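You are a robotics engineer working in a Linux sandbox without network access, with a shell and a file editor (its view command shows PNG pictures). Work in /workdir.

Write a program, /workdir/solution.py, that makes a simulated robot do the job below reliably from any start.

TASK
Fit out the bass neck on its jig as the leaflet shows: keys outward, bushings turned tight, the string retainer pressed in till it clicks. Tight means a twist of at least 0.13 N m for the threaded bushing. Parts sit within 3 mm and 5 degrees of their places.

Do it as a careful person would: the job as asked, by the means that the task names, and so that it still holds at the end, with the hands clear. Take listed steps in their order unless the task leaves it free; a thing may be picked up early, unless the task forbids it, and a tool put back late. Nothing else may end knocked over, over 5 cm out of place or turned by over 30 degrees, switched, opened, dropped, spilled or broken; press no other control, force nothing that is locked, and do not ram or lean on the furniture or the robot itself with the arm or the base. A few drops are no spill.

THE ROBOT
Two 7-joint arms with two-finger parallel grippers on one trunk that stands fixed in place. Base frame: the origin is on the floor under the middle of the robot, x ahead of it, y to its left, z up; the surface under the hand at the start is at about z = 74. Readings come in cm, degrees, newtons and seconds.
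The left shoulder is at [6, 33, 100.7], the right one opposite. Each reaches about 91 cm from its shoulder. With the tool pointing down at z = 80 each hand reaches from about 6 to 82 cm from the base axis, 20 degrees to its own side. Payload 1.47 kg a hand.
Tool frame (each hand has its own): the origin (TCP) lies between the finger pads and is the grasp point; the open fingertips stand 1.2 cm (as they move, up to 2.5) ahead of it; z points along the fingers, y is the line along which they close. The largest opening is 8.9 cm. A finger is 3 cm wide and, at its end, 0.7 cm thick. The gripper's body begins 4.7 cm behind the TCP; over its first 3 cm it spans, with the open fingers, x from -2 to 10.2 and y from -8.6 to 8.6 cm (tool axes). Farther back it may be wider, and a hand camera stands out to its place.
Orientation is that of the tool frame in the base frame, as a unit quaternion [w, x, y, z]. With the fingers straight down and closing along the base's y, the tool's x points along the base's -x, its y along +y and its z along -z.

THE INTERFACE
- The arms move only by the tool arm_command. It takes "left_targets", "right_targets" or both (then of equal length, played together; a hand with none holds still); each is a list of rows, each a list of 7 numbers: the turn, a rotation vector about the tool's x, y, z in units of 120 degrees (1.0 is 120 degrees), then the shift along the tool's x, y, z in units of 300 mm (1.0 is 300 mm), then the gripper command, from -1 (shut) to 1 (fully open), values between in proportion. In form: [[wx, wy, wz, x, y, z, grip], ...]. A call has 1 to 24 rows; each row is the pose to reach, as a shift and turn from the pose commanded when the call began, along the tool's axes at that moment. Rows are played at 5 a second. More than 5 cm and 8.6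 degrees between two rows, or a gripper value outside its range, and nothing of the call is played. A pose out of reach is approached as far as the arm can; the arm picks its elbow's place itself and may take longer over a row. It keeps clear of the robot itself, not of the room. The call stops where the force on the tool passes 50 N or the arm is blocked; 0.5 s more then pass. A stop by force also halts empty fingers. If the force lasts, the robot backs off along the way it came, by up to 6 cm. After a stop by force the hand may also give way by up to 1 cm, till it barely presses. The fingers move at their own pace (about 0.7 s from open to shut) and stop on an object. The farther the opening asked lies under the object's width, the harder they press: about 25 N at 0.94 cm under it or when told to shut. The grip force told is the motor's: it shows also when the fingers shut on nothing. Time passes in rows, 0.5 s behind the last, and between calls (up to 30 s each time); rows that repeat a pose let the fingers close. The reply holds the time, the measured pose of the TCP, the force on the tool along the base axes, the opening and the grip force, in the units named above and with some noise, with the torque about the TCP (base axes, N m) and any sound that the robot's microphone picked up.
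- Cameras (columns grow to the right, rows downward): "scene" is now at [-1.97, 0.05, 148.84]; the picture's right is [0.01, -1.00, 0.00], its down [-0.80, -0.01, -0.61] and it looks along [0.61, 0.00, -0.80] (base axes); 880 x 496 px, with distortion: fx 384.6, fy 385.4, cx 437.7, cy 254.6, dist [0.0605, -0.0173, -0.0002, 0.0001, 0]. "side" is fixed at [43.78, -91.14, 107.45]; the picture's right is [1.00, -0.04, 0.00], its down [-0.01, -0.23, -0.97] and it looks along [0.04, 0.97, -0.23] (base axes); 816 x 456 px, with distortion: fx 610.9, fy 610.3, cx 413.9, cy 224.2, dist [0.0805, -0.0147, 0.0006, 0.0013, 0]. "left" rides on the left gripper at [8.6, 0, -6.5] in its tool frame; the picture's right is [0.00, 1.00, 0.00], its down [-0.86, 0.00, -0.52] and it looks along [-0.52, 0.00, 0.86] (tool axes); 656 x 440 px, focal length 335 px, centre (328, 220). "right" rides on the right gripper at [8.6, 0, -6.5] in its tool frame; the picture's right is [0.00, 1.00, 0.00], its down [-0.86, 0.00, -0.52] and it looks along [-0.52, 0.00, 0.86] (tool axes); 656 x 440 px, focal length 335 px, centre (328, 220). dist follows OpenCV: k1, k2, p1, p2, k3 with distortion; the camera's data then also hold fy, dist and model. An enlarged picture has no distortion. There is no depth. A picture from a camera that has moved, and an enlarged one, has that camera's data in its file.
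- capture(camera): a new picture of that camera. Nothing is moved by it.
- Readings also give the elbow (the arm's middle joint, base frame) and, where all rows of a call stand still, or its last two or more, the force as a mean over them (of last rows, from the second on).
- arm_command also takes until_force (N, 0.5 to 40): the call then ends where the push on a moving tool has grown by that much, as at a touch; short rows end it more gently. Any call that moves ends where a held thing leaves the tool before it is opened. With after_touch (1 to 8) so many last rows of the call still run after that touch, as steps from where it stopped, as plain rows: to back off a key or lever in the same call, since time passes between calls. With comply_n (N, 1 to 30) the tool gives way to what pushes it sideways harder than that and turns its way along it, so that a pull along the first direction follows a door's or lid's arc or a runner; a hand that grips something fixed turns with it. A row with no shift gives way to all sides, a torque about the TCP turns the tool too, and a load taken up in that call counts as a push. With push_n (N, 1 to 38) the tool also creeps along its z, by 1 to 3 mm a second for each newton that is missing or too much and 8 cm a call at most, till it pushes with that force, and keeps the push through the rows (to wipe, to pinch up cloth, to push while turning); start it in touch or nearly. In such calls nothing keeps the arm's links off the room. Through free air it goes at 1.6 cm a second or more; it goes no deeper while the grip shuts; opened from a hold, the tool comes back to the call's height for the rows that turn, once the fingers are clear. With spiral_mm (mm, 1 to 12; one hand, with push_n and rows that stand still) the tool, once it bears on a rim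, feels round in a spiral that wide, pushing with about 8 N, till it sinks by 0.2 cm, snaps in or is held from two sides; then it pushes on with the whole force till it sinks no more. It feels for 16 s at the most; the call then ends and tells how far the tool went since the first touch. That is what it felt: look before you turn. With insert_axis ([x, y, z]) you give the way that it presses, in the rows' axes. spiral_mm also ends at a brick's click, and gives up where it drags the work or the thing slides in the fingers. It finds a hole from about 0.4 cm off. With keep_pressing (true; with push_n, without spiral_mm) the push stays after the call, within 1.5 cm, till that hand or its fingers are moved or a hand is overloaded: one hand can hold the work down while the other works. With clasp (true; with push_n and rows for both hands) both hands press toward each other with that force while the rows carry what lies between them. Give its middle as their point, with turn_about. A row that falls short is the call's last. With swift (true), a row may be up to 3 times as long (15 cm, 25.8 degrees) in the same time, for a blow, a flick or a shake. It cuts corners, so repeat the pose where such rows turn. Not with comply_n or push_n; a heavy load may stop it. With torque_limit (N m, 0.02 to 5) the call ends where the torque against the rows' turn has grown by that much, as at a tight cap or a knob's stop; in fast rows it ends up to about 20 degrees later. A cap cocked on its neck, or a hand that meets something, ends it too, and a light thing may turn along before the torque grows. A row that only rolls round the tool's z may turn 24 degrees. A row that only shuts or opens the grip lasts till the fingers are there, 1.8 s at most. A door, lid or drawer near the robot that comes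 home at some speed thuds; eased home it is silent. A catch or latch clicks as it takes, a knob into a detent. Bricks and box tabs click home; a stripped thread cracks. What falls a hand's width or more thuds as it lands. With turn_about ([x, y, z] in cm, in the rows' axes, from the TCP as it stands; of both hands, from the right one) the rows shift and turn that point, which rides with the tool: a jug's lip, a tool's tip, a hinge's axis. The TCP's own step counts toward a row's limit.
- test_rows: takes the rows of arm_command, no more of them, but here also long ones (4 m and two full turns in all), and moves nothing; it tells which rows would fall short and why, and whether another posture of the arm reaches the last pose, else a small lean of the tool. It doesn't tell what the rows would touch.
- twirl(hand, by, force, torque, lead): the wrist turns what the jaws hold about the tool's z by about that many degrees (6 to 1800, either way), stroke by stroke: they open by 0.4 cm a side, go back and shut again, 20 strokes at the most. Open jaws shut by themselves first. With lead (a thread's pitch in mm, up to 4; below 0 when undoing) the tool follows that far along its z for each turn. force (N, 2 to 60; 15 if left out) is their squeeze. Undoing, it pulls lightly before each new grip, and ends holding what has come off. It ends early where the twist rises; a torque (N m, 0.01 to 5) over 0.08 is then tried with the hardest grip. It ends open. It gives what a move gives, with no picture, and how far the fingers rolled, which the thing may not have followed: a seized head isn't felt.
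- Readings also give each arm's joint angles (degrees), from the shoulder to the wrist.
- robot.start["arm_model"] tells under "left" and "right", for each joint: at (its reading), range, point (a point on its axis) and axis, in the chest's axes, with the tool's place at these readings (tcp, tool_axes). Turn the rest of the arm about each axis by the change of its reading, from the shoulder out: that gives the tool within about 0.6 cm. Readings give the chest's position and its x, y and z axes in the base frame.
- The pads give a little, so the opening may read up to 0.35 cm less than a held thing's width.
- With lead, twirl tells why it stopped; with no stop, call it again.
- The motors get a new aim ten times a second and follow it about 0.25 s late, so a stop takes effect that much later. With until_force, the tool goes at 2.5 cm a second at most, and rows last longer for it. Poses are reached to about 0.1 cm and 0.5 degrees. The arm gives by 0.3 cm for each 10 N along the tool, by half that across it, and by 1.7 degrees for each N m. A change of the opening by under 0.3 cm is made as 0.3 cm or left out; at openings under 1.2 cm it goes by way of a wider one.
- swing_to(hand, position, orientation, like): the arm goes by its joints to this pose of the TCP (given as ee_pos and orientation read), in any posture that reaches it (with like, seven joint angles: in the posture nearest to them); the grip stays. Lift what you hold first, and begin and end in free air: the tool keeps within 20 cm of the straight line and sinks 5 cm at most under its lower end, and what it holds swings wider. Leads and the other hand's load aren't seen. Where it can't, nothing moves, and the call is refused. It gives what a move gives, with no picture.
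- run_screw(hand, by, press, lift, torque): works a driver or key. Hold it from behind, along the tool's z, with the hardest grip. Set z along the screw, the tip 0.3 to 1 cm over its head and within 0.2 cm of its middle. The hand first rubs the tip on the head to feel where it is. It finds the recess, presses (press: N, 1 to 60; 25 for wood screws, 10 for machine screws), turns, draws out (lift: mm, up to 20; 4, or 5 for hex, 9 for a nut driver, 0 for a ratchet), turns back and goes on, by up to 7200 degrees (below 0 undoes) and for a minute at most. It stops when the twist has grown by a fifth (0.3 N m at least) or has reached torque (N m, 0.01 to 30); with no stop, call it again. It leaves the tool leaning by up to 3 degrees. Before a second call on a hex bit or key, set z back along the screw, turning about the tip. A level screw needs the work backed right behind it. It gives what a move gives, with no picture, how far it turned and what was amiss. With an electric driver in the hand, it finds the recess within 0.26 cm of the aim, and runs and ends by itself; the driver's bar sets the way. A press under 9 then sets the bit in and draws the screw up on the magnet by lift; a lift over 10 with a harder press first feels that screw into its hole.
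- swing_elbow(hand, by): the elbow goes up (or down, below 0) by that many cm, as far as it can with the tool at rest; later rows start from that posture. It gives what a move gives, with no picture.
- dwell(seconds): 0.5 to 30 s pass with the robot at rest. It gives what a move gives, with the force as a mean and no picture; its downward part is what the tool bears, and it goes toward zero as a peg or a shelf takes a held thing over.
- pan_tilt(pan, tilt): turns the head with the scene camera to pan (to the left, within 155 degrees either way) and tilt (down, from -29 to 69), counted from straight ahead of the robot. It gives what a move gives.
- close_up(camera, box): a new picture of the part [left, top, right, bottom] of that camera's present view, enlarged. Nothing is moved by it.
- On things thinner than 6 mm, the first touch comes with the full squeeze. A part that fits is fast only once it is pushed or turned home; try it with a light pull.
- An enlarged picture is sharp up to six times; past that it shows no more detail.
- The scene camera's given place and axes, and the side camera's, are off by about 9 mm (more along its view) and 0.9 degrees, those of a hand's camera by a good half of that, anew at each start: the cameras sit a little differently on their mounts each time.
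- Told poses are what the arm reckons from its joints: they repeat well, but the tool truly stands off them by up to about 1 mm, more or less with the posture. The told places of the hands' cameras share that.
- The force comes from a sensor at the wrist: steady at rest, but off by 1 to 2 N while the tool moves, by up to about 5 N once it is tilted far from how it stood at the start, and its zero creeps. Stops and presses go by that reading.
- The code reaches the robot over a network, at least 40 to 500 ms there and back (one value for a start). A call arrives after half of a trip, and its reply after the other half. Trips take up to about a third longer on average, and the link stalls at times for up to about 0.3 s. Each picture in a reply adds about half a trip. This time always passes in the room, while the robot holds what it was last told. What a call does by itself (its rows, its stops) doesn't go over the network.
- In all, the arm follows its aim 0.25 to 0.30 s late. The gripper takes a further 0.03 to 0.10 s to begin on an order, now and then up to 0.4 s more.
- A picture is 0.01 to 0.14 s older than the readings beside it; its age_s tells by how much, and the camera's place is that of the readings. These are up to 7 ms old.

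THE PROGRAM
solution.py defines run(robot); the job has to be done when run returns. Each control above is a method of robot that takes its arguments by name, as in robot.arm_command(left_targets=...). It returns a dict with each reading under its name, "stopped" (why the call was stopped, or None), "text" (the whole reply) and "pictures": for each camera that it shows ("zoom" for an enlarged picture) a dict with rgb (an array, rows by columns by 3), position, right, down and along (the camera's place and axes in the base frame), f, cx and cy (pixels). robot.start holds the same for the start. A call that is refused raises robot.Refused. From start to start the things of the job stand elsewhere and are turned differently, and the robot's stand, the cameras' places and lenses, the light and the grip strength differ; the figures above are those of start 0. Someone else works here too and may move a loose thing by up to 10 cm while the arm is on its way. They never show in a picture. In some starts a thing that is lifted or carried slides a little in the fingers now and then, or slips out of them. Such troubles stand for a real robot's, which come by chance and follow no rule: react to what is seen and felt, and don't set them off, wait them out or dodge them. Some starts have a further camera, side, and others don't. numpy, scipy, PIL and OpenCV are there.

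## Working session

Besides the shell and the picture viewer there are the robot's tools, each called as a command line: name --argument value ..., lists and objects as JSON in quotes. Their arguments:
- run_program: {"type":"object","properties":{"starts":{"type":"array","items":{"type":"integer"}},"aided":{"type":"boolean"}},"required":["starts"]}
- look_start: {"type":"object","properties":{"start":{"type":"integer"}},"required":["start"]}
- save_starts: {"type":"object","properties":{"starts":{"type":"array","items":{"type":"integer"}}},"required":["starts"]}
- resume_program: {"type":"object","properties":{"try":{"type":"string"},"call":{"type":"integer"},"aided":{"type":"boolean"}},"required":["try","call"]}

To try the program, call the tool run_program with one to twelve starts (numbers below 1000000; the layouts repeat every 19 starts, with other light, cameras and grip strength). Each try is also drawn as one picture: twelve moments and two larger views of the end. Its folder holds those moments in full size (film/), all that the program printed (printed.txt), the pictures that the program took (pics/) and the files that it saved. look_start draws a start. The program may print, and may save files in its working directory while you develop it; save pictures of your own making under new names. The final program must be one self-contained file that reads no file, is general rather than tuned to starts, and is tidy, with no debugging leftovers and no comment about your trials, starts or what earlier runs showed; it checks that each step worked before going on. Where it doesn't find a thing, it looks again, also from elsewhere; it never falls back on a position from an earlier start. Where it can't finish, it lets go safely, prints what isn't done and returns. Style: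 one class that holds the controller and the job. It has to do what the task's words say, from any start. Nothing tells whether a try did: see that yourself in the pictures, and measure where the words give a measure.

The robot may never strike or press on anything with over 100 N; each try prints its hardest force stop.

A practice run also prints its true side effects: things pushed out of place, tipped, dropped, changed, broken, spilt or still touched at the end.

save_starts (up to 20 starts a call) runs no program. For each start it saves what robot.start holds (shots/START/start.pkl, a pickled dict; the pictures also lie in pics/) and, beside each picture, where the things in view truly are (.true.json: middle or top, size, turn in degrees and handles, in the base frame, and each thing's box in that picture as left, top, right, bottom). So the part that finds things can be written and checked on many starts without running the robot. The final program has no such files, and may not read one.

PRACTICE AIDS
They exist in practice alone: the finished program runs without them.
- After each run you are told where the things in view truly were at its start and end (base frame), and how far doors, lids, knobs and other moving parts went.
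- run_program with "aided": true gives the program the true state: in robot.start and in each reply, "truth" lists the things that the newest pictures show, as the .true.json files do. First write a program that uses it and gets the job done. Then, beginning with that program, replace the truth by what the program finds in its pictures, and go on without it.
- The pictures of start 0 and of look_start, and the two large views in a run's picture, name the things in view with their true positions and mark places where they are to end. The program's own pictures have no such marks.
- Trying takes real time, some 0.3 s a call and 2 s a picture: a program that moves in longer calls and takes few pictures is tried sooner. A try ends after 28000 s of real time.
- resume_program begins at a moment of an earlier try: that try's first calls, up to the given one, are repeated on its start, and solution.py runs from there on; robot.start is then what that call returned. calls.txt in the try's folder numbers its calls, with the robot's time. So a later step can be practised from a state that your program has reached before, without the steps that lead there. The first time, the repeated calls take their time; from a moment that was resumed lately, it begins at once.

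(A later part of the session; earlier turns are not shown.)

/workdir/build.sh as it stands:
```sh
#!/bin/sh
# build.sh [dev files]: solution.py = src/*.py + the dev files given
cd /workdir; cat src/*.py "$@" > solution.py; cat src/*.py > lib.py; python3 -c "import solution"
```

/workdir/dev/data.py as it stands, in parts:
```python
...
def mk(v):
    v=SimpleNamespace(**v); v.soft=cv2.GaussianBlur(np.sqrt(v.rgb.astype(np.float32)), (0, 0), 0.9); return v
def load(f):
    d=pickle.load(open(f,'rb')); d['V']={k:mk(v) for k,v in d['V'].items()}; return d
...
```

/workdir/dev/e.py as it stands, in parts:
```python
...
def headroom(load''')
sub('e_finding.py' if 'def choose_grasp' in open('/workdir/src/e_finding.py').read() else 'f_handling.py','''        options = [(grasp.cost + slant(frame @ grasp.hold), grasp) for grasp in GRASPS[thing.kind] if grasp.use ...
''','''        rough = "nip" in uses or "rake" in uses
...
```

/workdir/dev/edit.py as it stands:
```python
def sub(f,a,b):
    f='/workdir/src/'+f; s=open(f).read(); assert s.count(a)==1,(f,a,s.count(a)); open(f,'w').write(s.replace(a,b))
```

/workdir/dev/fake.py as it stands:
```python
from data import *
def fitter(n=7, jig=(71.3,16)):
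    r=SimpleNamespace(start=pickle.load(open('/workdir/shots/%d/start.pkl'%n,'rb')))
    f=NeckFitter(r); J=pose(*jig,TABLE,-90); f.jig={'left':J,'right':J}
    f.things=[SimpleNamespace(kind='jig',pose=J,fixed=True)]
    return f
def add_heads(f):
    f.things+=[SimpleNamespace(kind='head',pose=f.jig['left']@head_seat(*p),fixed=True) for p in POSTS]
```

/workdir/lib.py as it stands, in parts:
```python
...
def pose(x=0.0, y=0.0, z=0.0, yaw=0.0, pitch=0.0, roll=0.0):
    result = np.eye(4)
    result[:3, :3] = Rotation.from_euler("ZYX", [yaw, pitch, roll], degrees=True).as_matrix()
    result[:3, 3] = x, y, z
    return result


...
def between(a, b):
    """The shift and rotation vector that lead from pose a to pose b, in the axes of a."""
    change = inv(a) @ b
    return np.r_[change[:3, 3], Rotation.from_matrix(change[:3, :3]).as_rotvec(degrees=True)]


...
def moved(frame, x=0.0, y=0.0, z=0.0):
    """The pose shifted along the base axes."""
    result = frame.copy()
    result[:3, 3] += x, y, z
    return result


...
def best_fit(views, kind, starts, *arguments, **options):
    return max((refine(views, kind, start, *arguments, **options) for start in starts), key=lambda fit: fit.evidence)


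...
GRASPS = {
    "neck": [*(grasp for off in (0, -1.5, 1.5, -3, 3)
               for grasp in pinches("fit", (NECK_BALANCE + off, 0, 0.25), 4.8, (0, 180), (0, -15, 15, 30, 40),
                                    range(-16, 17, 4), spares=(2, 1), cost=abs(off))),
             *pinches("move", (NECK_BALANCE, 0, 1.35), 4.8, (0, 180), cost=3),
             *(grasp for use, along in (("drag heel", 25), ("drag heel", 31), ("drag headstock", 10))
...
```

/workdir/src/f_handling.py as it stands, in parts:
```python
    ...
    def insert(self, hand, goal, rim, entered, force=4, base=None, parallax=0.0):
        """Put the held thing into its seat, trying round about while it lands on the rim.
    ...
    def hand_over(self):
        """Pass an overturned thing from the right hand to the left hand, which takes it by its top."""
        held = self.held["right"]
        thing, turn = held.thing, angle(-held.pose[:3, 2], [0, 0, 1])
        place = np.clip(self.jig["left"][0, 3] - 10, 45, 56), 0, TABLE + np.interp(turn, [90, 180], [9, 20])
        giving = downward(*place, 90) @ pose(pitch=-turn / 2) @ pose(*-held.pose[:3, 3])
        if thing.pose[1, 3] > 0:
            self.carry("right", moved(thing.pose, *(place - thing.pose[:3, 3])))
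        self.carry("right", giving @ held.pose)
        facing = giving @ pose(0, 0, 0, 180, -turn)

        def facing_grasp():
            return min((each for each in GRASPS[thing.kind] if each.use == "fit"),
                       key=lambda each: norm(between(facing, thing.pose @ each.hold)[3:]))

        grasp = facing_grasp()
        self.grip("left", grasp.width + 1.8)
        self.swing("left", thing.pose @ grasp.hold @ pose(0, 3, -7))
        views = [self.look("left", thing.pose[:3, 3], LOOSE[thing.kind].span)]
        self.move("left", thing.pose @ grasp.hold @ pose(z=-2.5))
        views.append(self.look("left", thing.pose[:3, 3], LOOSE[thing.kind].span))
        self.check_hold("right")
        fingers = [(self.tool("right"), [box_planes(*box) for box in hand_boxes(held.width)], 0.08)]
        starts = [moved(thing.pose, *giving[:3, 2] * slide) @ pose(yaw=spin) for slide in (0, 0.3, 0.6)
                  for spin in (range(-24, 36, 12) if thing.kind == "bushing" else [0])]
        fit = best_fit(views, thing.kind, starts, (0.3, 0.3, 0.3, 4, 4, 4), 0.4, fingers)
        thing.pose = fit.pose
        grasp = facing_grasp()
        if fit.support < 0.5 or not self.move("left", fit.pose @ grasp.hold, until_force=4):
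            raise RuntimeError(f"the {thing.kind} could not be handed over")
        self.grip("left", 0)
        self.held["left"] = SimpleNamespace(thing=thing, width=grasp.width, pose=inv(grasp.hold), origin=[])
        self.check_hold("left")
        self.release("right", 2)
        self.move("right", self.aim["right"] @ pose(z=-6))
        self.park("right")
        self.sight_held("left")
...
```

```bash
cd /workdir; python3 - <<'E'
import sys; sys.path.insert(0,'dev')
from edit import sub
sub('f_handling.py','''        facing = giving @ pose(0, 0, 0, 180, -turn)

        def facing_grasp():
            return min((each for each in GRASPS[thing.kind] if each.use == "fit"),
                       key=lambda each: norm(between(facing, thing.pose @ each.hold)[3:]))

        grasp = facing_grasp()
''','''
        def grasp_like(tool):
            return min((each for each in GRASPS[thing.kind] if each.use == "fit"),
                       key=lambda each: norm(between(tool, thing.pose @ each.hold)[3:]))

        grasp = grasp_like(giving @ pose(0, 0, 0, 180, -turn))
''')
sub('f_handling.py','''        fit = best_fit(views, thing.kind, starts, (0.3, 0.3, 0.3, 4, 4, 4), 0.4, fingers)
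        thing.pose = fit.pose
        grasp = facing_grasp()
''','''        depth = 0 if thing.kind == "nut" else 0.3  # the nut's long edges tell little of its distance
        fit = best_fit(views, thing.kind, starts, (0.3, 0.3, depth, 4, 4, 4), 0.4, fingers, axes=thing.pose)
        thing.pose = fit.pose
        grasp = grasp_like(self.aim["left"])
''')
E
./build.sh; cat > dev/t_hand.py <<'E'
from fake import *
import re
for f in sorted(glob.glob('/workdir/runs/04[2-4]*/f*_nut_*.pkl')+glob.glob('/workdir/runs/042_start1[02]/f*_retainer_*.pkl')+glob.glob('/workdir/runs/042_start1[02]/f*_bushing_*.pkl')):
    d=pickle.load(open(f,'rb'))
    if d['who']!='hand_over': continue
    R=os.path.dirname(f); V=[mk(pickle.load(open(R+'/v%03d.pkl'%n,'rb'))) for n in d['views']]
    T=d['frame']; k=d['kind']
    if k=='bushing': T=T@pose(yaw=24)
    z=d['others'][0][0][:3,2]
    starts=[moved(T,*z*s)@pose(yaw=y) for s in (0,.3,.6) for y in (range(-24,36,12) if k=='bushing' else [0])]
    fit=best_fit(V,k,starts,(.3,.3,0 if k=='nut' else .3,4,4,4),.4,d['others'],axes=T)
    print(R[-11:],k,'%.2f'%fit.support,between(T,fit.pose),'old',between(T,d['T']))
E
cd dev; python3 t_hand.py
```

```text
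042_start10 bushing 0.96 [ 0.03 -0.    0.04  0.19 -0.09  0.44] old [ 0.03 -0.    0.04  0.19 -0.09  0.44]
042_start10 bushing 0.96 [ 0.02  0.01 -0.09 -0.76 -1.12  0.7 ] old [ 0.02  0.01 -0.09 -0.76 -1.12  0.68]
042_start10 nut 0.94 [-0.12  0.07  0.    0.52 -0.41  0.32] old [-0.13  0.01  0.07  0.08 -0.5   0.3 ]
042_start10 retainer 0.81 [-0.15  0.03  0.05 -0.9   1.52  1.58] old [-0.16  0.03  0.05 -0.86  1.62  1.59]
042_start10 retainer 0.97 [ 0.18 -0.01  0.18  0.38 -2.28 -0.86] old [ 0.18 -0.01  0.17  0.42 -1.82 -0.82]
042_start12 bushing 0.94 [ 0.16 -0.02  0.16  0.01  0.1   0.4 ] old [ 0.16 -0.02  0.16  0.04  0.1   0.58]
042_start12 nut 0.68 [ 0.04  0.19 -0.    0.03 -0.13 -0.03] old [ 0.09  0.42 -0.33  2.33  0.22  0.37]
042_start12 retainer 0.85 [ 0.03  0.13  0.19  2.05 -2.54  0.97] old [ 0.03  0.13  0.19  2.04 -2.54  0.98]
042_start15 nut 0.77 [-0.09 -0.07 -0.   -0.79  0.65  0.39] old [-0.01  0.21  0.45  1.95  0.75 -0.23]
042_start15 nut 0.74 [-0.   -0.04 -0.   -2.04  0.91  0.54] old [ 0.05  0.19  0.31  1.11  0.98 -0.26]
/042_start8 nut 0.84 [ 0.12 -0.03  0.   -0.71 -0.68 -1.04] old [ 0.11 -0.06  0.04 -0.95 -0.14 -1.28]
/042_start8 nut 0.74 [-0.05 -0.14  0.   -1.74  0.14  0.15] old [-0.    0.07  0.28  0.15  0.16 -0.04]
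/042_start9 nut 0.88 [ 0.11 -0.09 -0.   -1.59 -0.95  0.3 ] old [ 0.11  0.    0.11 -0.63 -0.39  0.11]
/044_start3 nut 0.96 [-0.06 -0.03 -0.   -0.55 -0.51 -0.12] old [-0.06 -0.04  0.01 -0.69 -0.47 -0.11]
```

```bash
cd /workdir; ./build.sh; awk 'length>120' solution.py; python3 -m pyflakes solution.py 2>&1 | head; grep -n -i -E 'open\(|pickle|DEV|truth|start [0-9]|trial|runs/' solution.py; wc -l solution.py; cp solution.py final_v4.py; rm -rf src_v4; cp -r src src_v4
```

```text
python3.13: No module named pyflakes
1313:    def move_into_the_open(self, thing, goals=()):
1324:                self.move_into_the_open(thing)
1446:            self.move_into_the_open(neck, goals)
1586 solution.py
```

run_program --starts '[75,76,77,78,79,80,81,82,83,84,85,86]'

```text
start 75: the program ran to its end; ended at 1386 s after 365 calls; force stops 0; side effects: none; picture: runs/046_start75/film.png
truly, at the start (base frame, cm): machine head middle [32.8, 11.3, 76.4], turned 156.0 degrees; machine head middle [36.5, 29.5, 76.4], turned -155.0 degrees; machine head middle [39.0, 13.3, 76.4], turned -177.0 degrees; machine head middle [38.1, 2.5, 76.4], turned -26.0 degrees; bass neck middle [66.6, -3.0, 75.0], turned -85.0 degrees; bone nut middle [44.2, -8.5, 74.6], turned -18.0 degrees; threaded bushing middle [33.6, -23.9, 74.8], turned 33.0 degrees; threaded bushing middle [47.0, -29.8, 74.8], turned 72.0 degrees; threaded bushing middle [36.1, -7.3, 74.8], turned -69.0 degrees; threaded bushing middle [44.5, -20.8, 74.8], turned 55.0 degrees; string retainer middle [48.8, -34.9, 74.8], turned -120.0 degrees; bushing board middle [38.3, -22.5, 74.9], turned -90.0 degrees; power lead middle [42.5, -46.2, 74.2]; power plug middle [53.7, -44.1, 74.5], turned 90.0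 degrees; power plug middle [53.7, -48.3, 74.5], turned 90.0 degrees; patch lead middle [42.3, -54.7, 74.3]
truly, at the end (base frame, cm): machine head middle [46.7, 13.6, 77.6], turned -91.0 degrees; machine head middle [46.7, 18.6, 77.6], turned -91.0 degrees; machine head middle [55.9, 18.5, 77.6], turned 89.0 degrees; machine head middle [55.9, 13.5, 77.6], turned 89.0 degrees; bass neck middle [51.2, -2.2, 77.6], turned -90.0 degrees; bone nut middle [51.3, 8.8, 78.7], turned 90.0 degrees; threaded bushing middle [48.8, 18.5, 78.0], turned 65.0 degrees; threaded bushing middle [48.8, 13.5, 78.0], turned 125.0 degrees; threaded bushing middle [53.8, 18.5, 78.0], turned -55.0 degrees; threaded bushing middle [53.8, 13.5, 78.0], turned 65.0 degrees; string retainer middle [51.3, 11.1, 78.1], turned -74.0 degrees; burnt valve middle [40.8, 54.0, 79.2], turned -90.0 degrees; power lead middle [42.5, -46.2, 74.2]; valve holder middle [40.8, 54.0, 74.9], turned -90.0 degrees; patch lead middle [42.3, -54.7, 74.3]; power lead middle [42.5, -63.4, 74.2]
head 1: the head has moved
The neck is fitted out.

start 76: the program ran to its end; ended at 1451 s after 388 calls; force stops 0; side effects: none; picture: runs/046_start76/film.png
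truly, at the start (base frame, cm): machine head middle [61.9, 34.4, 76.4], turned -137.0 degrees; machine head middle [63.5, 19.8, 76.4], turned -17.0 degrees; machine head middle [44.7, 5.8, 76.4], turned 143.0 degrees; machine head middle [39.4, 27.0, 76.4], turned -82.0 degrees; bass neck middle [69.1, -11.1, 75.0], turned -92.0 degrees; bone nut middle [46.7, 12.8, 74.6], turned -101.0 degrees; threaded bushing middle [37.8, -20.2, 74.8], turned 78.0 degrees; threaded bushing middle [48.6, -16.7, 74.8], turned -25.0 degrees; threaded bushing middle [47.4, -6.8, 74.8], turned 141.0 degrees; threaded bushing middle [38.5, -2.5, 74.8], turned -157.0 degrees; string retainer middle [50.7, -32.2, 74.8], turned -6.0 degrees; bushing board middle [43.3, -22.5, 74.9], turned -90.0 degrees; power lead middle [47.5, -46.2, 74.2]; power plug middle [58.7, -44.1, 74.5], turned 90.0 degrees; power plug middle [58.7, -48.3, 74.5], turned 90.0 degrees; patch lead middle [47.3, -54.7, 74.3]
truly, at the end (base frame, cm): machine head middle [51.7, 13.6, 77.6], turned -90.0 degrees; machine head middle [60.9, 18.5, 77.6], turned 89.0 degrees; machine head middle [60.9, 13.5, 77.6], turned 89.0 degrees; machine head middle [51.7, 18.5, 77.6], turned -91.0 degrees; bass neck middle [56.2, -2.2, 77.6], turned -90.0 degrees; bone nut middle [56.2, 8.8, 78.7], turned -90.0 degrees; threaded bushing middle [53.8, 13.6, 78.0], turned 67.0 degrees; threaded bushing middle [53.8, 18.5, 78.0], turned 6.0 degrees; threaded bushing middle [58.8, 18.5, 78.0], turned 127.0 degrees; threaded bushing middle [58.8, 13.5, 78.0], turned -174.0 degrees; string retainer middle [56.3, 11.1, 78.1], turned -179.0 degrees; burnt valve middle [45.8, 54.0, 79.2], turned -90.0 degrees; power lead middle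 [47.5, -46.2, 74.2]; valve holder middle [45.8, 54.0, 74.9], turned -90.0 degrees; patch lead middle [47.3, -54.7, 74.3]; power lead middle [47.5, -63.4, 74.2]
head 3: the head has moved
bushing 3: the bushing is not properly in the fingers
The neck is fitted out.

start 77: the program ran to its end; ended at 1339 s after 396 calls; force stops 0; side effects: none; picture: runs/046_start77/film.png
truly, at the start (base frame, cm): machine head middle [54.5, 28.4, 76.4], turned 121.0 degrees; machine head middle [46.9, 13.3, 76.4], turned 82.0 degrees; machine head middle [53.3, 1.8, 76.4], turned -98.0 degrees; machine head middle [44.2, 2.0, 76.4], turned 81.0 degrees; bass neck middle [78.3, -3.8, 75.0], turned -98.0 degrees; bone nut middle [68.6, -13.7, 74.6], turned -3.0 degrees; threaded bushing middle [54.5, -28.1, 74.8], turned -57.0 degrees; threaded bushing middle [67.6, -28.6, 74.8], turned 3.0 degrees; threaded bushing middle [45.0, -10.9, 74.8], turned -85.0 degrees; threaded bushing middle [54.8, -13.6, 74.8], turned -106.0 degrees; string retainer middle [41.5, -31.0, 74.8], turned -127.0 degrees; bushing board middle [48.3, -27.5, 74.9], turned -90.0 degrees; power lead middle [52.5, -51.2, 74.2]
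truly, at the end (base frame, cm): machine head middle [56.7, 8.6, 77.6], turned -91.0 degrees; machine head middle [65.9, 13.5, 77.6], turned 89.0 degrees; machine head middle [56.7, 13.6, 77.6], turned -91.0 degrees; machine head middle [65.9, 8.5, 77.6], turned 90.0 degrees; bass neck middle [61.2, -7.2, 77.6], turned -90.0 degrees; bone nut middle [61.3, 3.8, 78.7], turned 90.0 degrees; threaded bushing middle [58.8, 13.5, 78.0], turned 5.0 degrees; threaded bushing middle [58.8, 8.5, 78.0], turned 6.0 degrees; threaded bushing middle [63.8, 8.5, 78.0], turned -53.0 degrees; threaded bushing middle [63.8, 13.5, 78.0], turned -115.0 degrees; string retainer middle [61.3, 6.1, 78.1], turned 178.0 degrees; burnt valve middle [50.8, 49.0, 79.2], turned -90.0 degrees; valve holder middle [50.8, 49.0, 74.9], turned -90.0 degrees; power lead middle [52.5, -51.2, 74.2]; bushing board middle [48.3, -27.5, 74.9], turned -90.0 degrees; patch lead middle [52.3, -59.7, 74.3]
nut: the nut is not properly in the fingers
The neck is fitted out.

start 78: the program ran to its end; ended at 1380 s after 374 calls; force stops 0; side effects: none; picture: runs/046_start78/film.png
truly, at the start (base frame, cm): machine head middle [38.9, 27.5, 76.4], turned 72.0 degrees; machine head middle [38.8, 17.1, 76.4], turned -132.0 degrees; machine head middle [40.3, 37.7, 76.4], turned 179.0 degrees; machine head middle [43.9, 3.1, 76.4], turned -79.0 degrees; bass neck middle [67.3, 5.9, 75.0], turned 100.0 degrees; bone nut middle [32.2, 16.1, 74.6], turned -2.0 degrees; threaded bushing middle [32.9, -0.7, 74.8], turned 110.0 degrees; threaded bushing middle [42.8, -3.5, 75.7], turned -110.0 degrees; threaded bushing middle [36.6, -17.6, 74.8], turned -109.0 degrees; threaded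 bushing middle [32.0, 10.2, 74.8], turned 80.0 degrees; string retainer middle [37.2, 5.0, 74.8], turned 154.0 degrees; bushing board middle [41.6, -11.3, 74.9], turned -91.0 degrees; power plug middle [53.7, -34.1, 74.5], turned 90.0 degrees; power lead middle [42.5, -36.2, 74.2]; power plug middle [53.7, -38.3, 74.5], turned 90.0 degrees
truly, at the end (base frame, cm): machine head middle [55.9, 28.5, 77.6], turned 89.0 degrees; machine head middle [46.7, 28.6, 77.6], turned -91.0 degrees; machine head middle [55.9, 23.5, 77.6], turned 89.0 degrees; machine head middle [46.7, 23.6, 77.6], turned -91.0 degrees; bass neck middle [51.3, 7.8, 77.6], turned -90.0 degrees; bone nut middle [51.4, 18.8, 78.7], turned 90.0 degrees; threaded bushing middle [48.8, 28.5, 78.0], turned 129.0 degrees; threaded bushing middle [53.8, 23.5, 78.0], turned -113.0 degrees; threaded bushing middle [48.8, 23.5, 78.0], turned -111.0 degrees; threaded bushing middle [53.8, 28.5, 78.0], turned 68.0 degrees; string retainer middle [51.3, 21.1, 78.1], turned -180.0 degrees; patch lead middle [42.3, -44.7, 74.3]; power lead middle [42.5, -53.4, 74.2]; power lead middle [42.5, -36.2, 74.2]; burnt valve middle [40.8, 64.0, 79.2], turned -90.0 degrees; valve holder middle [40.8, 64.0, 74.9], turned -90.0 degrees
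bushing 3: the bushing is not properly in the fingers
The neck is fitted out.

start 79: the program ran to its end; ended at 1373 s after 372 calls; force stops 0; side effects: none; picture: runs/046_start79/film.png
truly, at the start (base frame, cm): machine head middle [55.3, 0.5, 76.4], turned -168.0 degrees; machine head middle [51.8, 12.9, 76.4], turned -158.0 degrees; machine head middle [55.1, 27.9, 76.4], turned -173.0 degrees; machine head middle [47.6, -11.4, 76.4], turned 22.0 degrees; bass neck middle [74.4, -9.9, 75.0], turned -86.0 degrees; bone nut middle [46.9, 19.2, 74.6], turned -6.0 degrees; threaded bushing middle [61.7, -38.9, 74.8], turned 164.0 degrees; threaded bushing middle [53.4, -11.0, 74.8], turned 10.0 degrees; threaded bushing middle [45.9, 6.9, 74.8], turned -126.0 degrees; threaded bushing middle [53.8, -25.0, 74.8], turned 168.0 degrees; string retainer middle [42.8, -24.7, 74.8], turned -176.0 degrees; bushing board middle [48.3, -27.5, 74.9], turned -90.0 degrees; burnt valve middle [50.8, 49.0, 79.2], turned -90.0 degrees; power lead middle [52.5, -51.2, 74.2]
truly, at the end (base frame, cm): machine head middle [65.9, 8.5, 77.6], turned 89.0 degrees; machine head middle [65.9, 13.5, 77.6], turned 89.0 degrees; machine head middle [56.7, 13.6, 77.6], turned -91.0 degrees; machine head middle [56.7, 8.6, 77.6], turned -90.0 degrees; bass neck middle [61.2, -7.2, 77.6], turned -90.0 degrees; bone nut middle [61.3, 3.8, 78.7], turned -90.0 degrees; threaded bushing middle [58.8, 8.6, 78.0], turned -176.0 degrees; threaded bushing middle [63.8, 8.5, 78.0], turned 4.0 degrees; threaded bushing middle [63.8, 13.5, 78.0], turned -116.0 degrees; threaded bushing middle [58.8, 13.5, 78.0], turned -177.0 degrees; string retainer middle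 [61.3, 6.1, 78.1], turned -133.0 degrees; burnt valve middle [50.8, 49.0, 79.2], turned -90.0 degrees; valve holder middle [50.8, 49.0, 74.9], turned -90.0 degrees; power lead middle [52.5, -51.2, 74.2]; bushing board middle [48.3, -27.5, 74.9], turned -90.0 degrees; patch lead middle [52.3, -59.7, 74.3]
The neck is fitted out.

start 80: the program ran to its end; ended at 1351 s after 396 calls; force stops 0; side effects: none; picture: runs/046_start80/film.png
truly, at the start (base frame, cm): machine head middle [45.0, 18.5, 76.4], turned 161.0 degrees; machine head middle [59.6, 24.8, 76.4], turned -148.0 degrees; machine head middle [52.4, -2.2, 76.4], turned -95.0 degrees; machine head middle [43.2, -16.5, 76.4], turned -178.0 degrees; bass neck middle [77.1, -2.1, 75.0], turned -96.0 degrees; bone nut middle [67.8, -1.3, 74.6], turned -17.0 degrees; threaded bushing middle [51.8, -10.0, 74.8], turned 148.0 degrees; threaded bushing middle [43.4, -37.1, 74.8], turned 152.0 degrees; threaded bushing middle [45.6, -2.1, 74.8], turned 36.0 degrees; threaded bushing middle [66.4, -11.1, 74.8], turned 128.0 degrees; string retainer middle [46.0, -7.7, 74.8], turned -157.0 degrees; bushing board middle [48.3, -27.5, 74.9], turned -90.0 degrees; power plug middle [63.7, -49.1, 74.5], turned 90.0 degrees; power lead middle [52.5, -51.2, 74.2]; burnt valve middle [50.8, 49.0, 79.2], turned -90.0 degrees; power plug middle [63.7, -53.3, 74.5], turned 90.0 degrees
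truly, at the end (base frame, cm): machine head middle [65.9, 8.5, 77.6], turned 89.0 degrees; machine head middle [65.9, 13.5, 77.6], turned 89.0 degrees; machine head middle [56.7, 13.6, 77.6], turned -91.0 degrees; machine head middle [56.7, 8.5, 77.6], turned -90.0 degrees; bass neck middle [61.3, -7.2, 77.6], turned -90.0 degrees; bone nut middle [61.3, 3.8, 78.7], turned -90.0 degrees; threaded bushing middle [58.8, 13.5, 78.0], turned 123.0 degrees; threaded bushing middle [58.8, 8.5, 78.0], turned -176.0 degrees; threaded bushing middle [63.8, 13.5, 78.0], turned 2.0 degrees; threaded bushing middle [63.8, 8.5, 78.0], turned 123.0 degrees; string retainer middle [61.3, 6.1, 78.1], turned -164.0 degrees; burnt valve middle [50.8, 49.0, 79.2], turned -90.0 degrees; valve holder middle [50.8, 49.0, 74.9], turned -90.0 degrees; power lead middle [52.5, -51.2, 74.2]; bushing board middle [48.3, -27.5, 74.9], turned -90.0 degrees; patch lead middle [52.3, -59.7, 74.3]
bushing 1: the bushing is not properly in the fingers
The neck is fitted out.

start 81: the program ran to its end; ended at 1329 s after 389 calls; force stops 0; side effects: none; picture: runs/046_start81/film.png
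truly, at the start (base frame, cm): machine head middle [50.3, -6.4, 76.4], turned 18.0 degrees; machine head middle [41.4, 14.9, 76.4], turned 116.0 degrees; machine head middle [63.1, -4.6, 76.4], turned 156.0 degrees; machine head middle [48.7, 7.2, 76.4], turned -71.0 degrees; bass neck middle [74.6, 8.3, 75.0], turned 96.0 degrees; bone nut middle [40.2, 5.5, 74.6], turned -152.0 degrees; threaded bushing middle [38.3, -6.4, 74.8], turned -3.0 degrees; threaded bushing middle [63.7, -24.2, 74.8], turned -96.0 degrees; threaded bushing middle [38.1, -31.6, 74.8], turned 101.0 degrees; threaded bushing middle [58.2, -33.3, 74.8], turned 30.0 degrees; string retainer middle [36.9, -17.7, 74.8], turned 126.0 degrees; power plug middle [58.7, -44.1, 74.5], turned 90.0 degrees; power plug middle [58.7, -48.3, 74.5], turned 90.0 degrees; power lead middle [47.5, -46.2, 74.2]; bushing board middle [43.3, -22.5, 74.9], turned -90.0 degrees; patch plug middle [59.4, -52.7, 74.6], turned 90.0 degrees
truly, at the end (base frame, cm): machine head middle [51.7, 13.5, 77.6], turned -91.0 degrees; machine head middle [60.9, 18.4, 77.6], turned 89.0 degrees; machine head middle [60.9, 13.5, 77.6], turned 90.0 degrees; machine head middle [51.7, 18.6, 77.6], turned -91.0 degrees; bass neck middle [56.2, -2.2, 77.6], turned -90.0 degrees; bone nut middle [56.3, 8.8, 78.7], turned -90.0 degrees; threaded bushing middle [58.8, 18.5, 78.0], turned 8.0 degrees; threaded bushing middle [58.8, 13.5, 78.0], turned -52.0 degrees; threaded bushing middle [53.8, 13.5, 78.0], turned 128.0 degrees; threaded bushing middle [53.8, 18.5, 78.0], turned 67.0 degrees; string retainer middle [56.3, 11.1, 78.1], turned -177.0 degrees; burnt valve middle [45.8, 54.0, 79.2], turned -90.0 degrees; power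 lead middle [47.5, -46.2, 74.2]; valve holder middle [45.8, 54.0, 74.9], turned -90.0 degrees; patch lead middle [47.3, -54.8, 74.3]; power lead middle [47.5, -63.4, 74.2]
bushing 3: the bushing has moved
The neck is fitted out.

start 82: the program ran to its end; ended at 1397 s after 428 calls; force stops 0; side effects: none; picture: runs/046_start82/film.png
truly, at the start (base frame, cm): machine head middle [39.8, 15.6, 76.4], turned 24.0 degrees; machine head middle [47.5, 23.6, 76.4], turned -69.0 degrees; machine head middle [44.8, 31.4, 76.4], turned -106.0 degrees; machine head middle [48.6, -7.2, 76.4], turned 128.0 degrees; bass neck middle [74.7, -3.5, 75.0], turned -85.0 degrees; bone nut middle [37.7, -26.1, 74.6], turned -132.0 degrees; threaded bushing middle [43.0, -1.1, 74.8], turned -83.0 degrees; threaded bushing middle [36.1, -38.3, 74.8], turned -58.0 degrees; threaded bushing middle [40.8, -9.1, 74.8], turned 153.0 degrees; threaded bushing middle [48.6, 4.5, 74.8], turned -39.0 degrees; string retainer middle [63.7, -24.4, 74.8], turned -166.0 degrees; bushing board middle [43.3, -27.5, 74.9], turned -90.0 degrees; burnt valve middle [45.8, 49.0, 79.2], turned -90.0 degrees; power lead middle [47.5, -51.2, 74.2]; valve holder middle [45.8, 49.0, 74.9], turned -90.0 degrees; power plug middle [58.7, -49.1, 74.5], turned 90.0 degrees
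truly, at the end (base frame, cm): machine head middle [60.9, 8.5, 77.6], turned 90.0 degrees; machine head middle [51.7, 13.6, 77.6], turned -91.0 degrees; machine head middle [51.7, 8.5, 77.6], turned -90.0 degrees; machine head middle [60.9, 13.5, 77.6], turned 89.0 degrees; bass neck middle [56.2, -7.2, 77.6], turned -90.0 degrees; bone nut middle [56.3, 3.8, 78.7], turned -90.0 degrees; threaded bushing middle [58.8, 8.5, 78.0], turned -115.0 degrees; threaded bushing middle [53.8, 8.5, 78.0], turned 5.0 degrees; threaded bushing middle [53.8, 13.5, 78.0], turned -176.0 degrees; threaded bushing middle [58.8, 13.5, 78.0], turned -56.0 degrees; string retainer middle [56.3, 6.1, 78.1], turned -161.0 degrees; burnt valve middle [45.8, 49.0, 79.2], turned -90.0 degrees; valve holder middle [45.8, 49.0, 74.9], turned -90.0 degrees; power lead middle [47.5, -51.2, 74.2]; bushing board middle [43.3, -27.5, 74.9], turned -90.0 degrees; patch lead middle [47.3, -59.7, 74.3]
head 1: the head has moved
neck: the neck is not properly in the fingers
The neck is fitted out.

start 83: the program ran to its end; ended at 1528 s after 450 calls; force stops 0; side effects: none; picture: runs/046_start83/film.png
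truly, at the start (base frame, cm): machine head middle [60.1, 20.3, 76.4], turned 16.0 degrees; machine head middle [53.3, 2.7, 76.4], turned -1.0 degrees; machine head middle [61.5, -3.1, 76.4], turned 159.0 degrees; machine head middle [60.8, 7.0, 76.4], turned -75.0 degrees; bass neck middle [86.3, -5.7, 75.0], turned -82.0 degrees; bone nut middle [64.4, -22.6, 74.6], turned 70.0 degrees; threaded bushing middle [62.1, 13.3, 74.8], turned 74.0 degrees; threaded bushing middle [53.0, -26.2, 74.8], turned 142.0 degrees; threaded bushing middle [63.6, -9.6, 74.8], turned 151.0 degrees; threaded bushing middle [59.8, -15.6, 75.6], turned 73.0 degrees; string retainer middle [55.8, -6.5, 74.8], turned -100.0 degrees; bushing board middle [58.5, -22.7, 74.9], turned -90.0 degrees; power lead middle [62.5, -46.2, 74.2]
truly, at the end (base frame, cm): machine head middle [75.9, 18.5, 77.6], turned 89.0 degrees; machine head middle [66.7, 13.6, 77.6], turned -91.0 degrees; machine head middle [75.9, 13.5, 77.6], turned 89.0 degrees; machine head middle [66.7, 18.6, 77.6], turned -91.0 degrees; bass neck middle [71.2, -2.2, 77.6], turned -90.0 degrees; bone nut middle [71.3, 8.9, 78.7], turned 90.0 degrees; threaded bushing middle [73.8, 18.5, 78.0], turned 64.0 degrees; threaded bushing middle [68.8, 13.5, 78.0], turned 124.0 degrees; threaded bushing middle [73.8, 13.5, 78.0], turned -176.0 degrees; threaded bushing middle [68.8, 18.5, 78.0], turned 124.0 degrees; string retainer middle [71.3, 11.1, 78.1], turned -179.0 degrees; burnt valve middle [60.8, 54.0, 79.2], turned -90.0 degrees; valve holder middle [60.8, 54.0, 74.9], turned -90.0 degrees; power lead middle [62.5, -46.2, 74.2]; patch lead middle [62.3, -54.7, 74.3]; bushing board middle [58.4, -23.1, 74.9],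 turned -89.0 degrees
head 1: the head has moved
The neck is fitted out.

start 84: the program ran to its end; ended at 1357 s after 367 calls; force stops 0; side effects: none; picture: runs/046_start84/film.png
truly, at the start (base frame, cm): machine head middle [29.3, 39.5, 76.4], turned 31.0 degrees; machine head middle [27.5, 20.3, 76.4], turned 39.0 degrees; machine head middle [41.6, 26.5, 76.4], turned 71.0 degrees; machine head middle [22.4, -27.3, 76.4], turned 11.0 degrees; bass neck middle [58.6, 9.9, 75.0], turned -85.0 degrees; bone nut middle [47.8, 12.1, 74.6], turned 134.0 degrees; threaded bushing middle [26.5, 7.2, 74.8], turned -16.0 degrees; threaded bushing middle [33.0, 7.4, 74.8], turned -143.0 degrees; threaded bushing middle [34.1, -8.7, 74.8], turned 144.0 degrees; threaded bushing middle [35.4, -28.8, 74.8], turned 38.0 degrees; string retainer middle [51.5, -25.7, 74.8], turned -94.0 degrees; bushing board middle [28.3, -22.5, 74.9], turned -90.0 degrees; leaflet middle [77.7, -6.1, 87.3], turned -90.0 degrees; power plug middle [43.7, -44.1, 74.5], turned 90.0 degrees
truly, at the end (base frame, cm): machine head middle [36.7, 18.6, 77.6], turned -91.0 degrees; machine head middle [45.9, 13.5, 77.6], turned 89.0 degrees; machine head middle [45.9, 18.4, 77.6], turned 89.0 degrees; machine head middle [36.7, 13.5, 77.6], turned -91.0 degrees; bass neck middle [41.2, -2.2, 77.6], turned -90.0 degrees; bone nut middle [41.3, 8.8, 78.7], turned 90.0 degrees; threaded bushing middle [43.8, 13.5, 78.0], turned 4.0 degrees; threaded bushing middle [43.8, 18.5, 78.0], turned -177.0 degrees; threaded bushing middle [38.8, 18.5, 78.0], turned 122.0 degrees; threaded bushing middle [38.8, 13.5, 78.0], turned 63.0 degrees; string retainer middle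 [41.2, 11.1, 78.1], turned -58.0 degrees; burnt valve middle [30.8, 54.0, 79.2], turned -90.0 degrees; power lead middle [32.5, -46.2, 74.2]; valve holder middle [30.8, 54.0, 74.9], turned -90.0 degrees; patch lead middle [32.3, -54.8, 74.3]; power plug middle [43.7, -44.1, 74.5], turned 90.0 degrees
retainer: the retainer is not properly in the fingers
The neck is fitted out.

start 85: the program ran to its end; ended at 1364 s after 443 calls; force stops 0; side effects: none; picture: runs/046_start85/film.png
truly, at the start (base frame, cm): machine head middle [40.6, 21.0, 76.4], turned 91.0 degrees; machine head middle [35.3, 31.8, 76.4], turned -71.0 degrees; machine head middle [35.6, 2.1, 76.4], turned -2.0 degrees; machine head middle [41.6, 14.3, 76.4], turned -99.0 degrees; bass neck middle [67.2, 0.2, 75.0], turned -90.0 degrees; bone nut middle [45.3, -20.2, 74.6], turned 21.0 degrees; threaded bushing middle [43.8, -5.3, 74.8], turned 49.0 degrees; threaded bushing middle [58.7, -36.2, 74.8], turned -169.0 degrees; threaded bushing middle [57.5, -16.6, 74.8], turned -36.0 degrees; threaded bushing middle [35.5, -6.1, 74.8], turned -49.0 degrees; string retainer middle [41.9, -10.9, 74.8], turned -90.0 degrees; bushing board middle [38.3, -27.5, 74.9], turned -90.0 degrees; power plug middle [53.7, -49.1, 74.5], turned 90.0 degrees; power lead middle [42.5, -51.2, 74.2]; burnt valve middle [40.8, 49.0, 79.2], turned -90.0 degrees
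truly, at the end (base frame, cm): machine head middle [55.9, 13.5, 77.6], turned 89.0 degrees; machine head middle [46.7, 8.5, 77.6], turned -90.0 degrees; machine head middle [55.9, 8.5, 77.6], turned 89.0 degrees; machine head middle [46.7, 13.6, 77.6], turned -91.0 degrees; bass neck middle [51.2, -7.2, 77.6], turned -90.0 degrees; bone nut middle [51.3, 3.8, 78.7], turned 90.0 degrees; threaded bushing middle [53.8, 13.5, 78.0], turned 68.0 degrees; threaded bushing middle [48.8, 8.5, 78.0], turned -112.0 degrees; threaded bushing middle [48.8, 13.5, 78.0], turned 7.0 degrees; threaded bushing middle [53.8, 8.5, 78.0], turned -52.0 degrees; string retainer middle [51.3, 6.1, 78.1], turned -179.0 degrees; burnt valve middle [40.8, 49.0, 79.2], turned -90.0 degrees; valve holder middle [40.8, 49.0, 74.9], turned -90.0 degrees; power lead middle [42.5, -51.2, 74.2]; patch lead middle [42.3, -59.7, 74.3]; bushing board middle [38.3, -27.5, 74.9], turned -90.0 degrees
bushing 3: the bushing has moved
bushing 3: the bushing is not properly in the fingers
retainer: the retainer is not where it was seen
The neck is fitted out.

start 86: the program ran to its end; ended at 1342 s after 362 calls; force stops 0; side effects: none; picture: runs/046_start86/film.png
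truly, at the start (base frame, cm): machine head middle [49.2, 39.4, 76.4], turned 155.0 degrees; machine head middle [39.4, 30.3, 76.4], turned 45.0 degrees; machine head middle [38.6, 23.2, 76.4], turned 91.0 degrees; machine head middle [34.2, 15.3, 76.4], turned -164.0 degrees; bass neck middle [67.3, 11.4, 75.0], turned -95.0 degrees; bone nut middle [37.2, 5.7, 74.6], turned 72.0 degrees; threaded bushing middle [31.9, 27.2, 74.8], turned -92.0 degrees; threaded bushing middle [58.1, 14.7, 74.8], turned -67.0 degrees; threaded bushing middle [49.5, -21.7, 74.8], turned 160.0 degrees; threaded bushing middle [41.0, 11.0, 74.8], turned 89.0 degrees; string retainer middle [46.5, -3.5, 75.0], turned -157.0 degrees; bushing board middle [38.3, -12.5, 74.9], turned -90.0 degrees; scrap tray middle [55.3, 60.5, 75.5], turned -90.0 degrees; burnt valve middle [40.8, 64.0, 79.2], turned -90.0 degrees; valve holder middle [40.8, 64.0, 74.9], turned -90.0 degrees; power plug middle [53.7, -34.1, 74.5], turned 90.0 degrees
truly, at the end (base frame, cm): machine head middle [55.9, 28.4, 77.6], turned 89.0 degrees; machine head middle [46.7, 28.6, 77.6], turned -91.0 degrees; machine head middle [55.9, 23.5, 77.6], turned 90.0 degrees; machine head middle [46.7, 23.6, 77.6], turned -91.0 degrees; bass neck middle [51.2, 7.8, 77.6], turned -90.0 degrees; bone nut middle [51.3, 18.8, 78.7], turned 90.0 degrees; threaded bushing middle [48.8, 28.5, 78.0], turned -117.0 degrees; threaded bushing middle [53.8, 28.5, 78.0], turned -117.0 degrees; threaded bushing middle [48.8, 23.5, 78.0], turned -177.0 degrees; threaded bushing middle [53.8, 23.5, 78.0], turned 64.0 degrees; string retainer middle [51.3, 21.1, 78.1], turned 165.0 degrees; patch lead middle [42.3, -44.8, 74.3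]; power lead middle [42.5, -53.4, 74.2]; power lead middle [42.5, -36.2, 74.2]; burnt valve middle [40.8, 64.0, 79.2], turned -90.0 degrees; valve holder middle [40.8, 64.0, 74.9], turned -90.0 degrees
head 1: the head is not properly in the fingers
The neck is fitted out.
```

```bash
cd /workdir && cmp solution.py final_v4.py && echo same && wc -l solution.py && python3 -m py_compile solution.py && ls runs | tail -14 && ls runs/046_start85* && grep -nE "open\(|pickle|truth|np\.save|imwrite" solution.py
```

```text
same
1586 solution.py
044_start3
045_start1
046_start75
046_start76
046_start77
046_start78
046_start79
046_start80
046_start81
046_start82
046_start83
046_start84
046_start85
046_start86
calls.txt
film
film.png
pics
printed.txt
solution.py
1313:    def move_into_the_open(self, thing, goals=()):
1324:                self.move_into_the_open(thing)
1446:            self.move_into_the_open(neck, goals)
```

View /workdir/runs/046_start85/film.png

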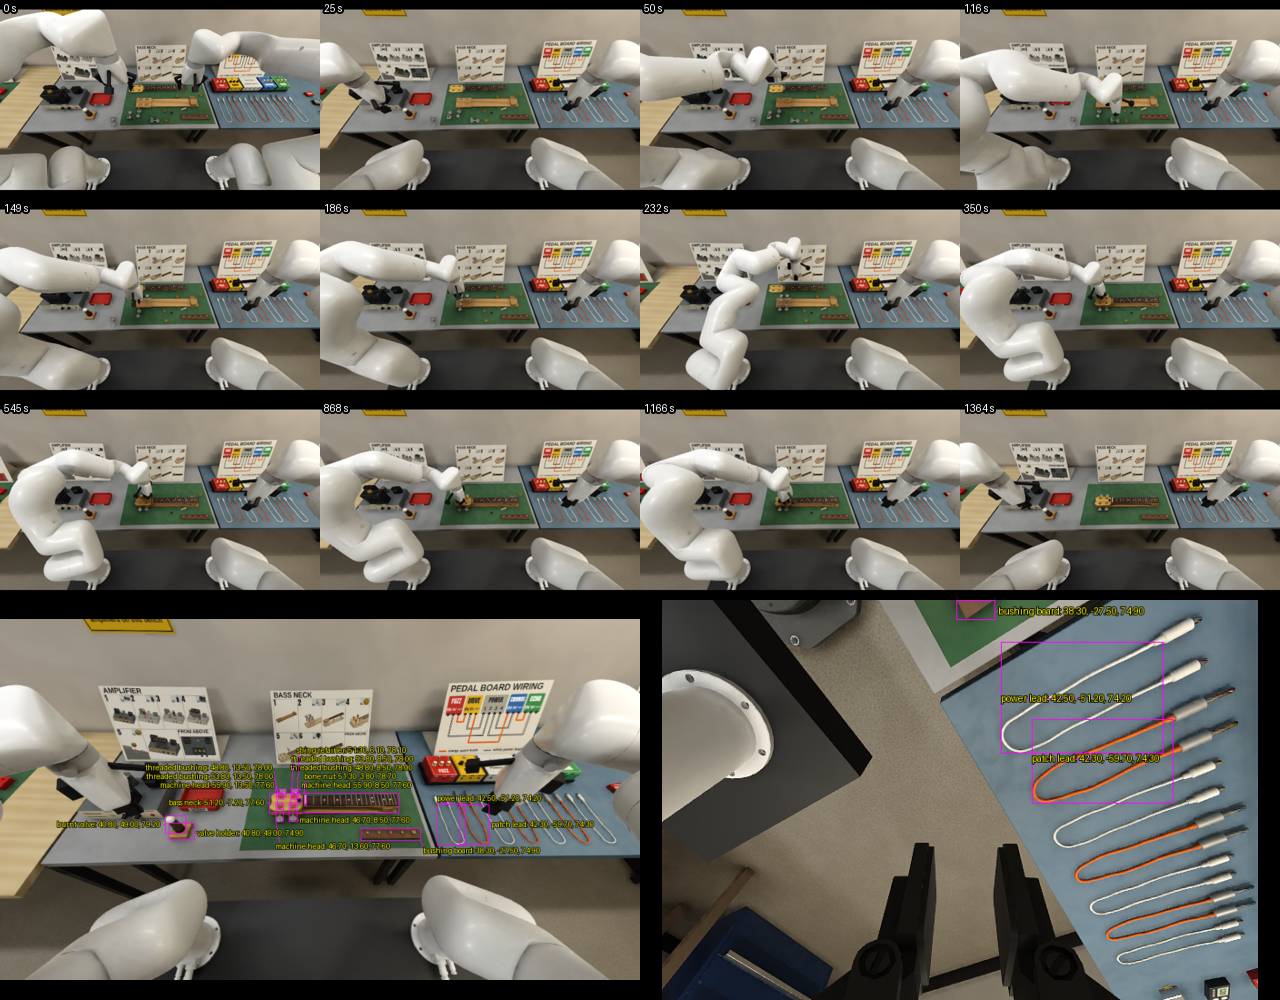

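```bash
cd /workdir && cmp solution.py runs/046_start85/solution.py && echo "same as tried"; for d in runs/046_start*; do echo "== $d"; cat $d/printed.txt | cut -c1-220 | head -20; done
```

```text
same as tried
== runs/046_start75
head 1: the head has moved
The neck is fitted out.
== runs/046_start76
head 3: the head has moved
bushing 3: the bushing is not properly in the fingers
The neck is fitted out.
== runs/046_start77
nut: the nut is not properly in the fingers
The neck is fitted out.
== runs/046_start78
bushing 3: the bushing is not properly in the fingers
The neck is fitted out.
== runs/046_start79
The neck is fitted out.
== runs/046_start80
bushing 1: the bushing is not properly in the fingers
The neck is fitted out.
== runs/046_start81
bushing 3: the bushing has moved
The neck is fitted out.
== runs/046_start82
head 1: the head has moved
neck: the neck is not properly in the fingers
The neck is fitted out.
== runs/046_start83
head 1: the head has moved
The neck is fitted out.
== runs/046_start84
retainer: the retainer is not properly in the fingers
The neck is fitted out.
== runs/046_start85
bushing 3: the bushing has moved
bushing 3: the bushing is not properly in the fingers
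retainer: the retainer is not where it was seen
The neck is fitted out.
== runs/046_start86
head 1: the head is not properly in the fingers
The neck is fitted out.
```

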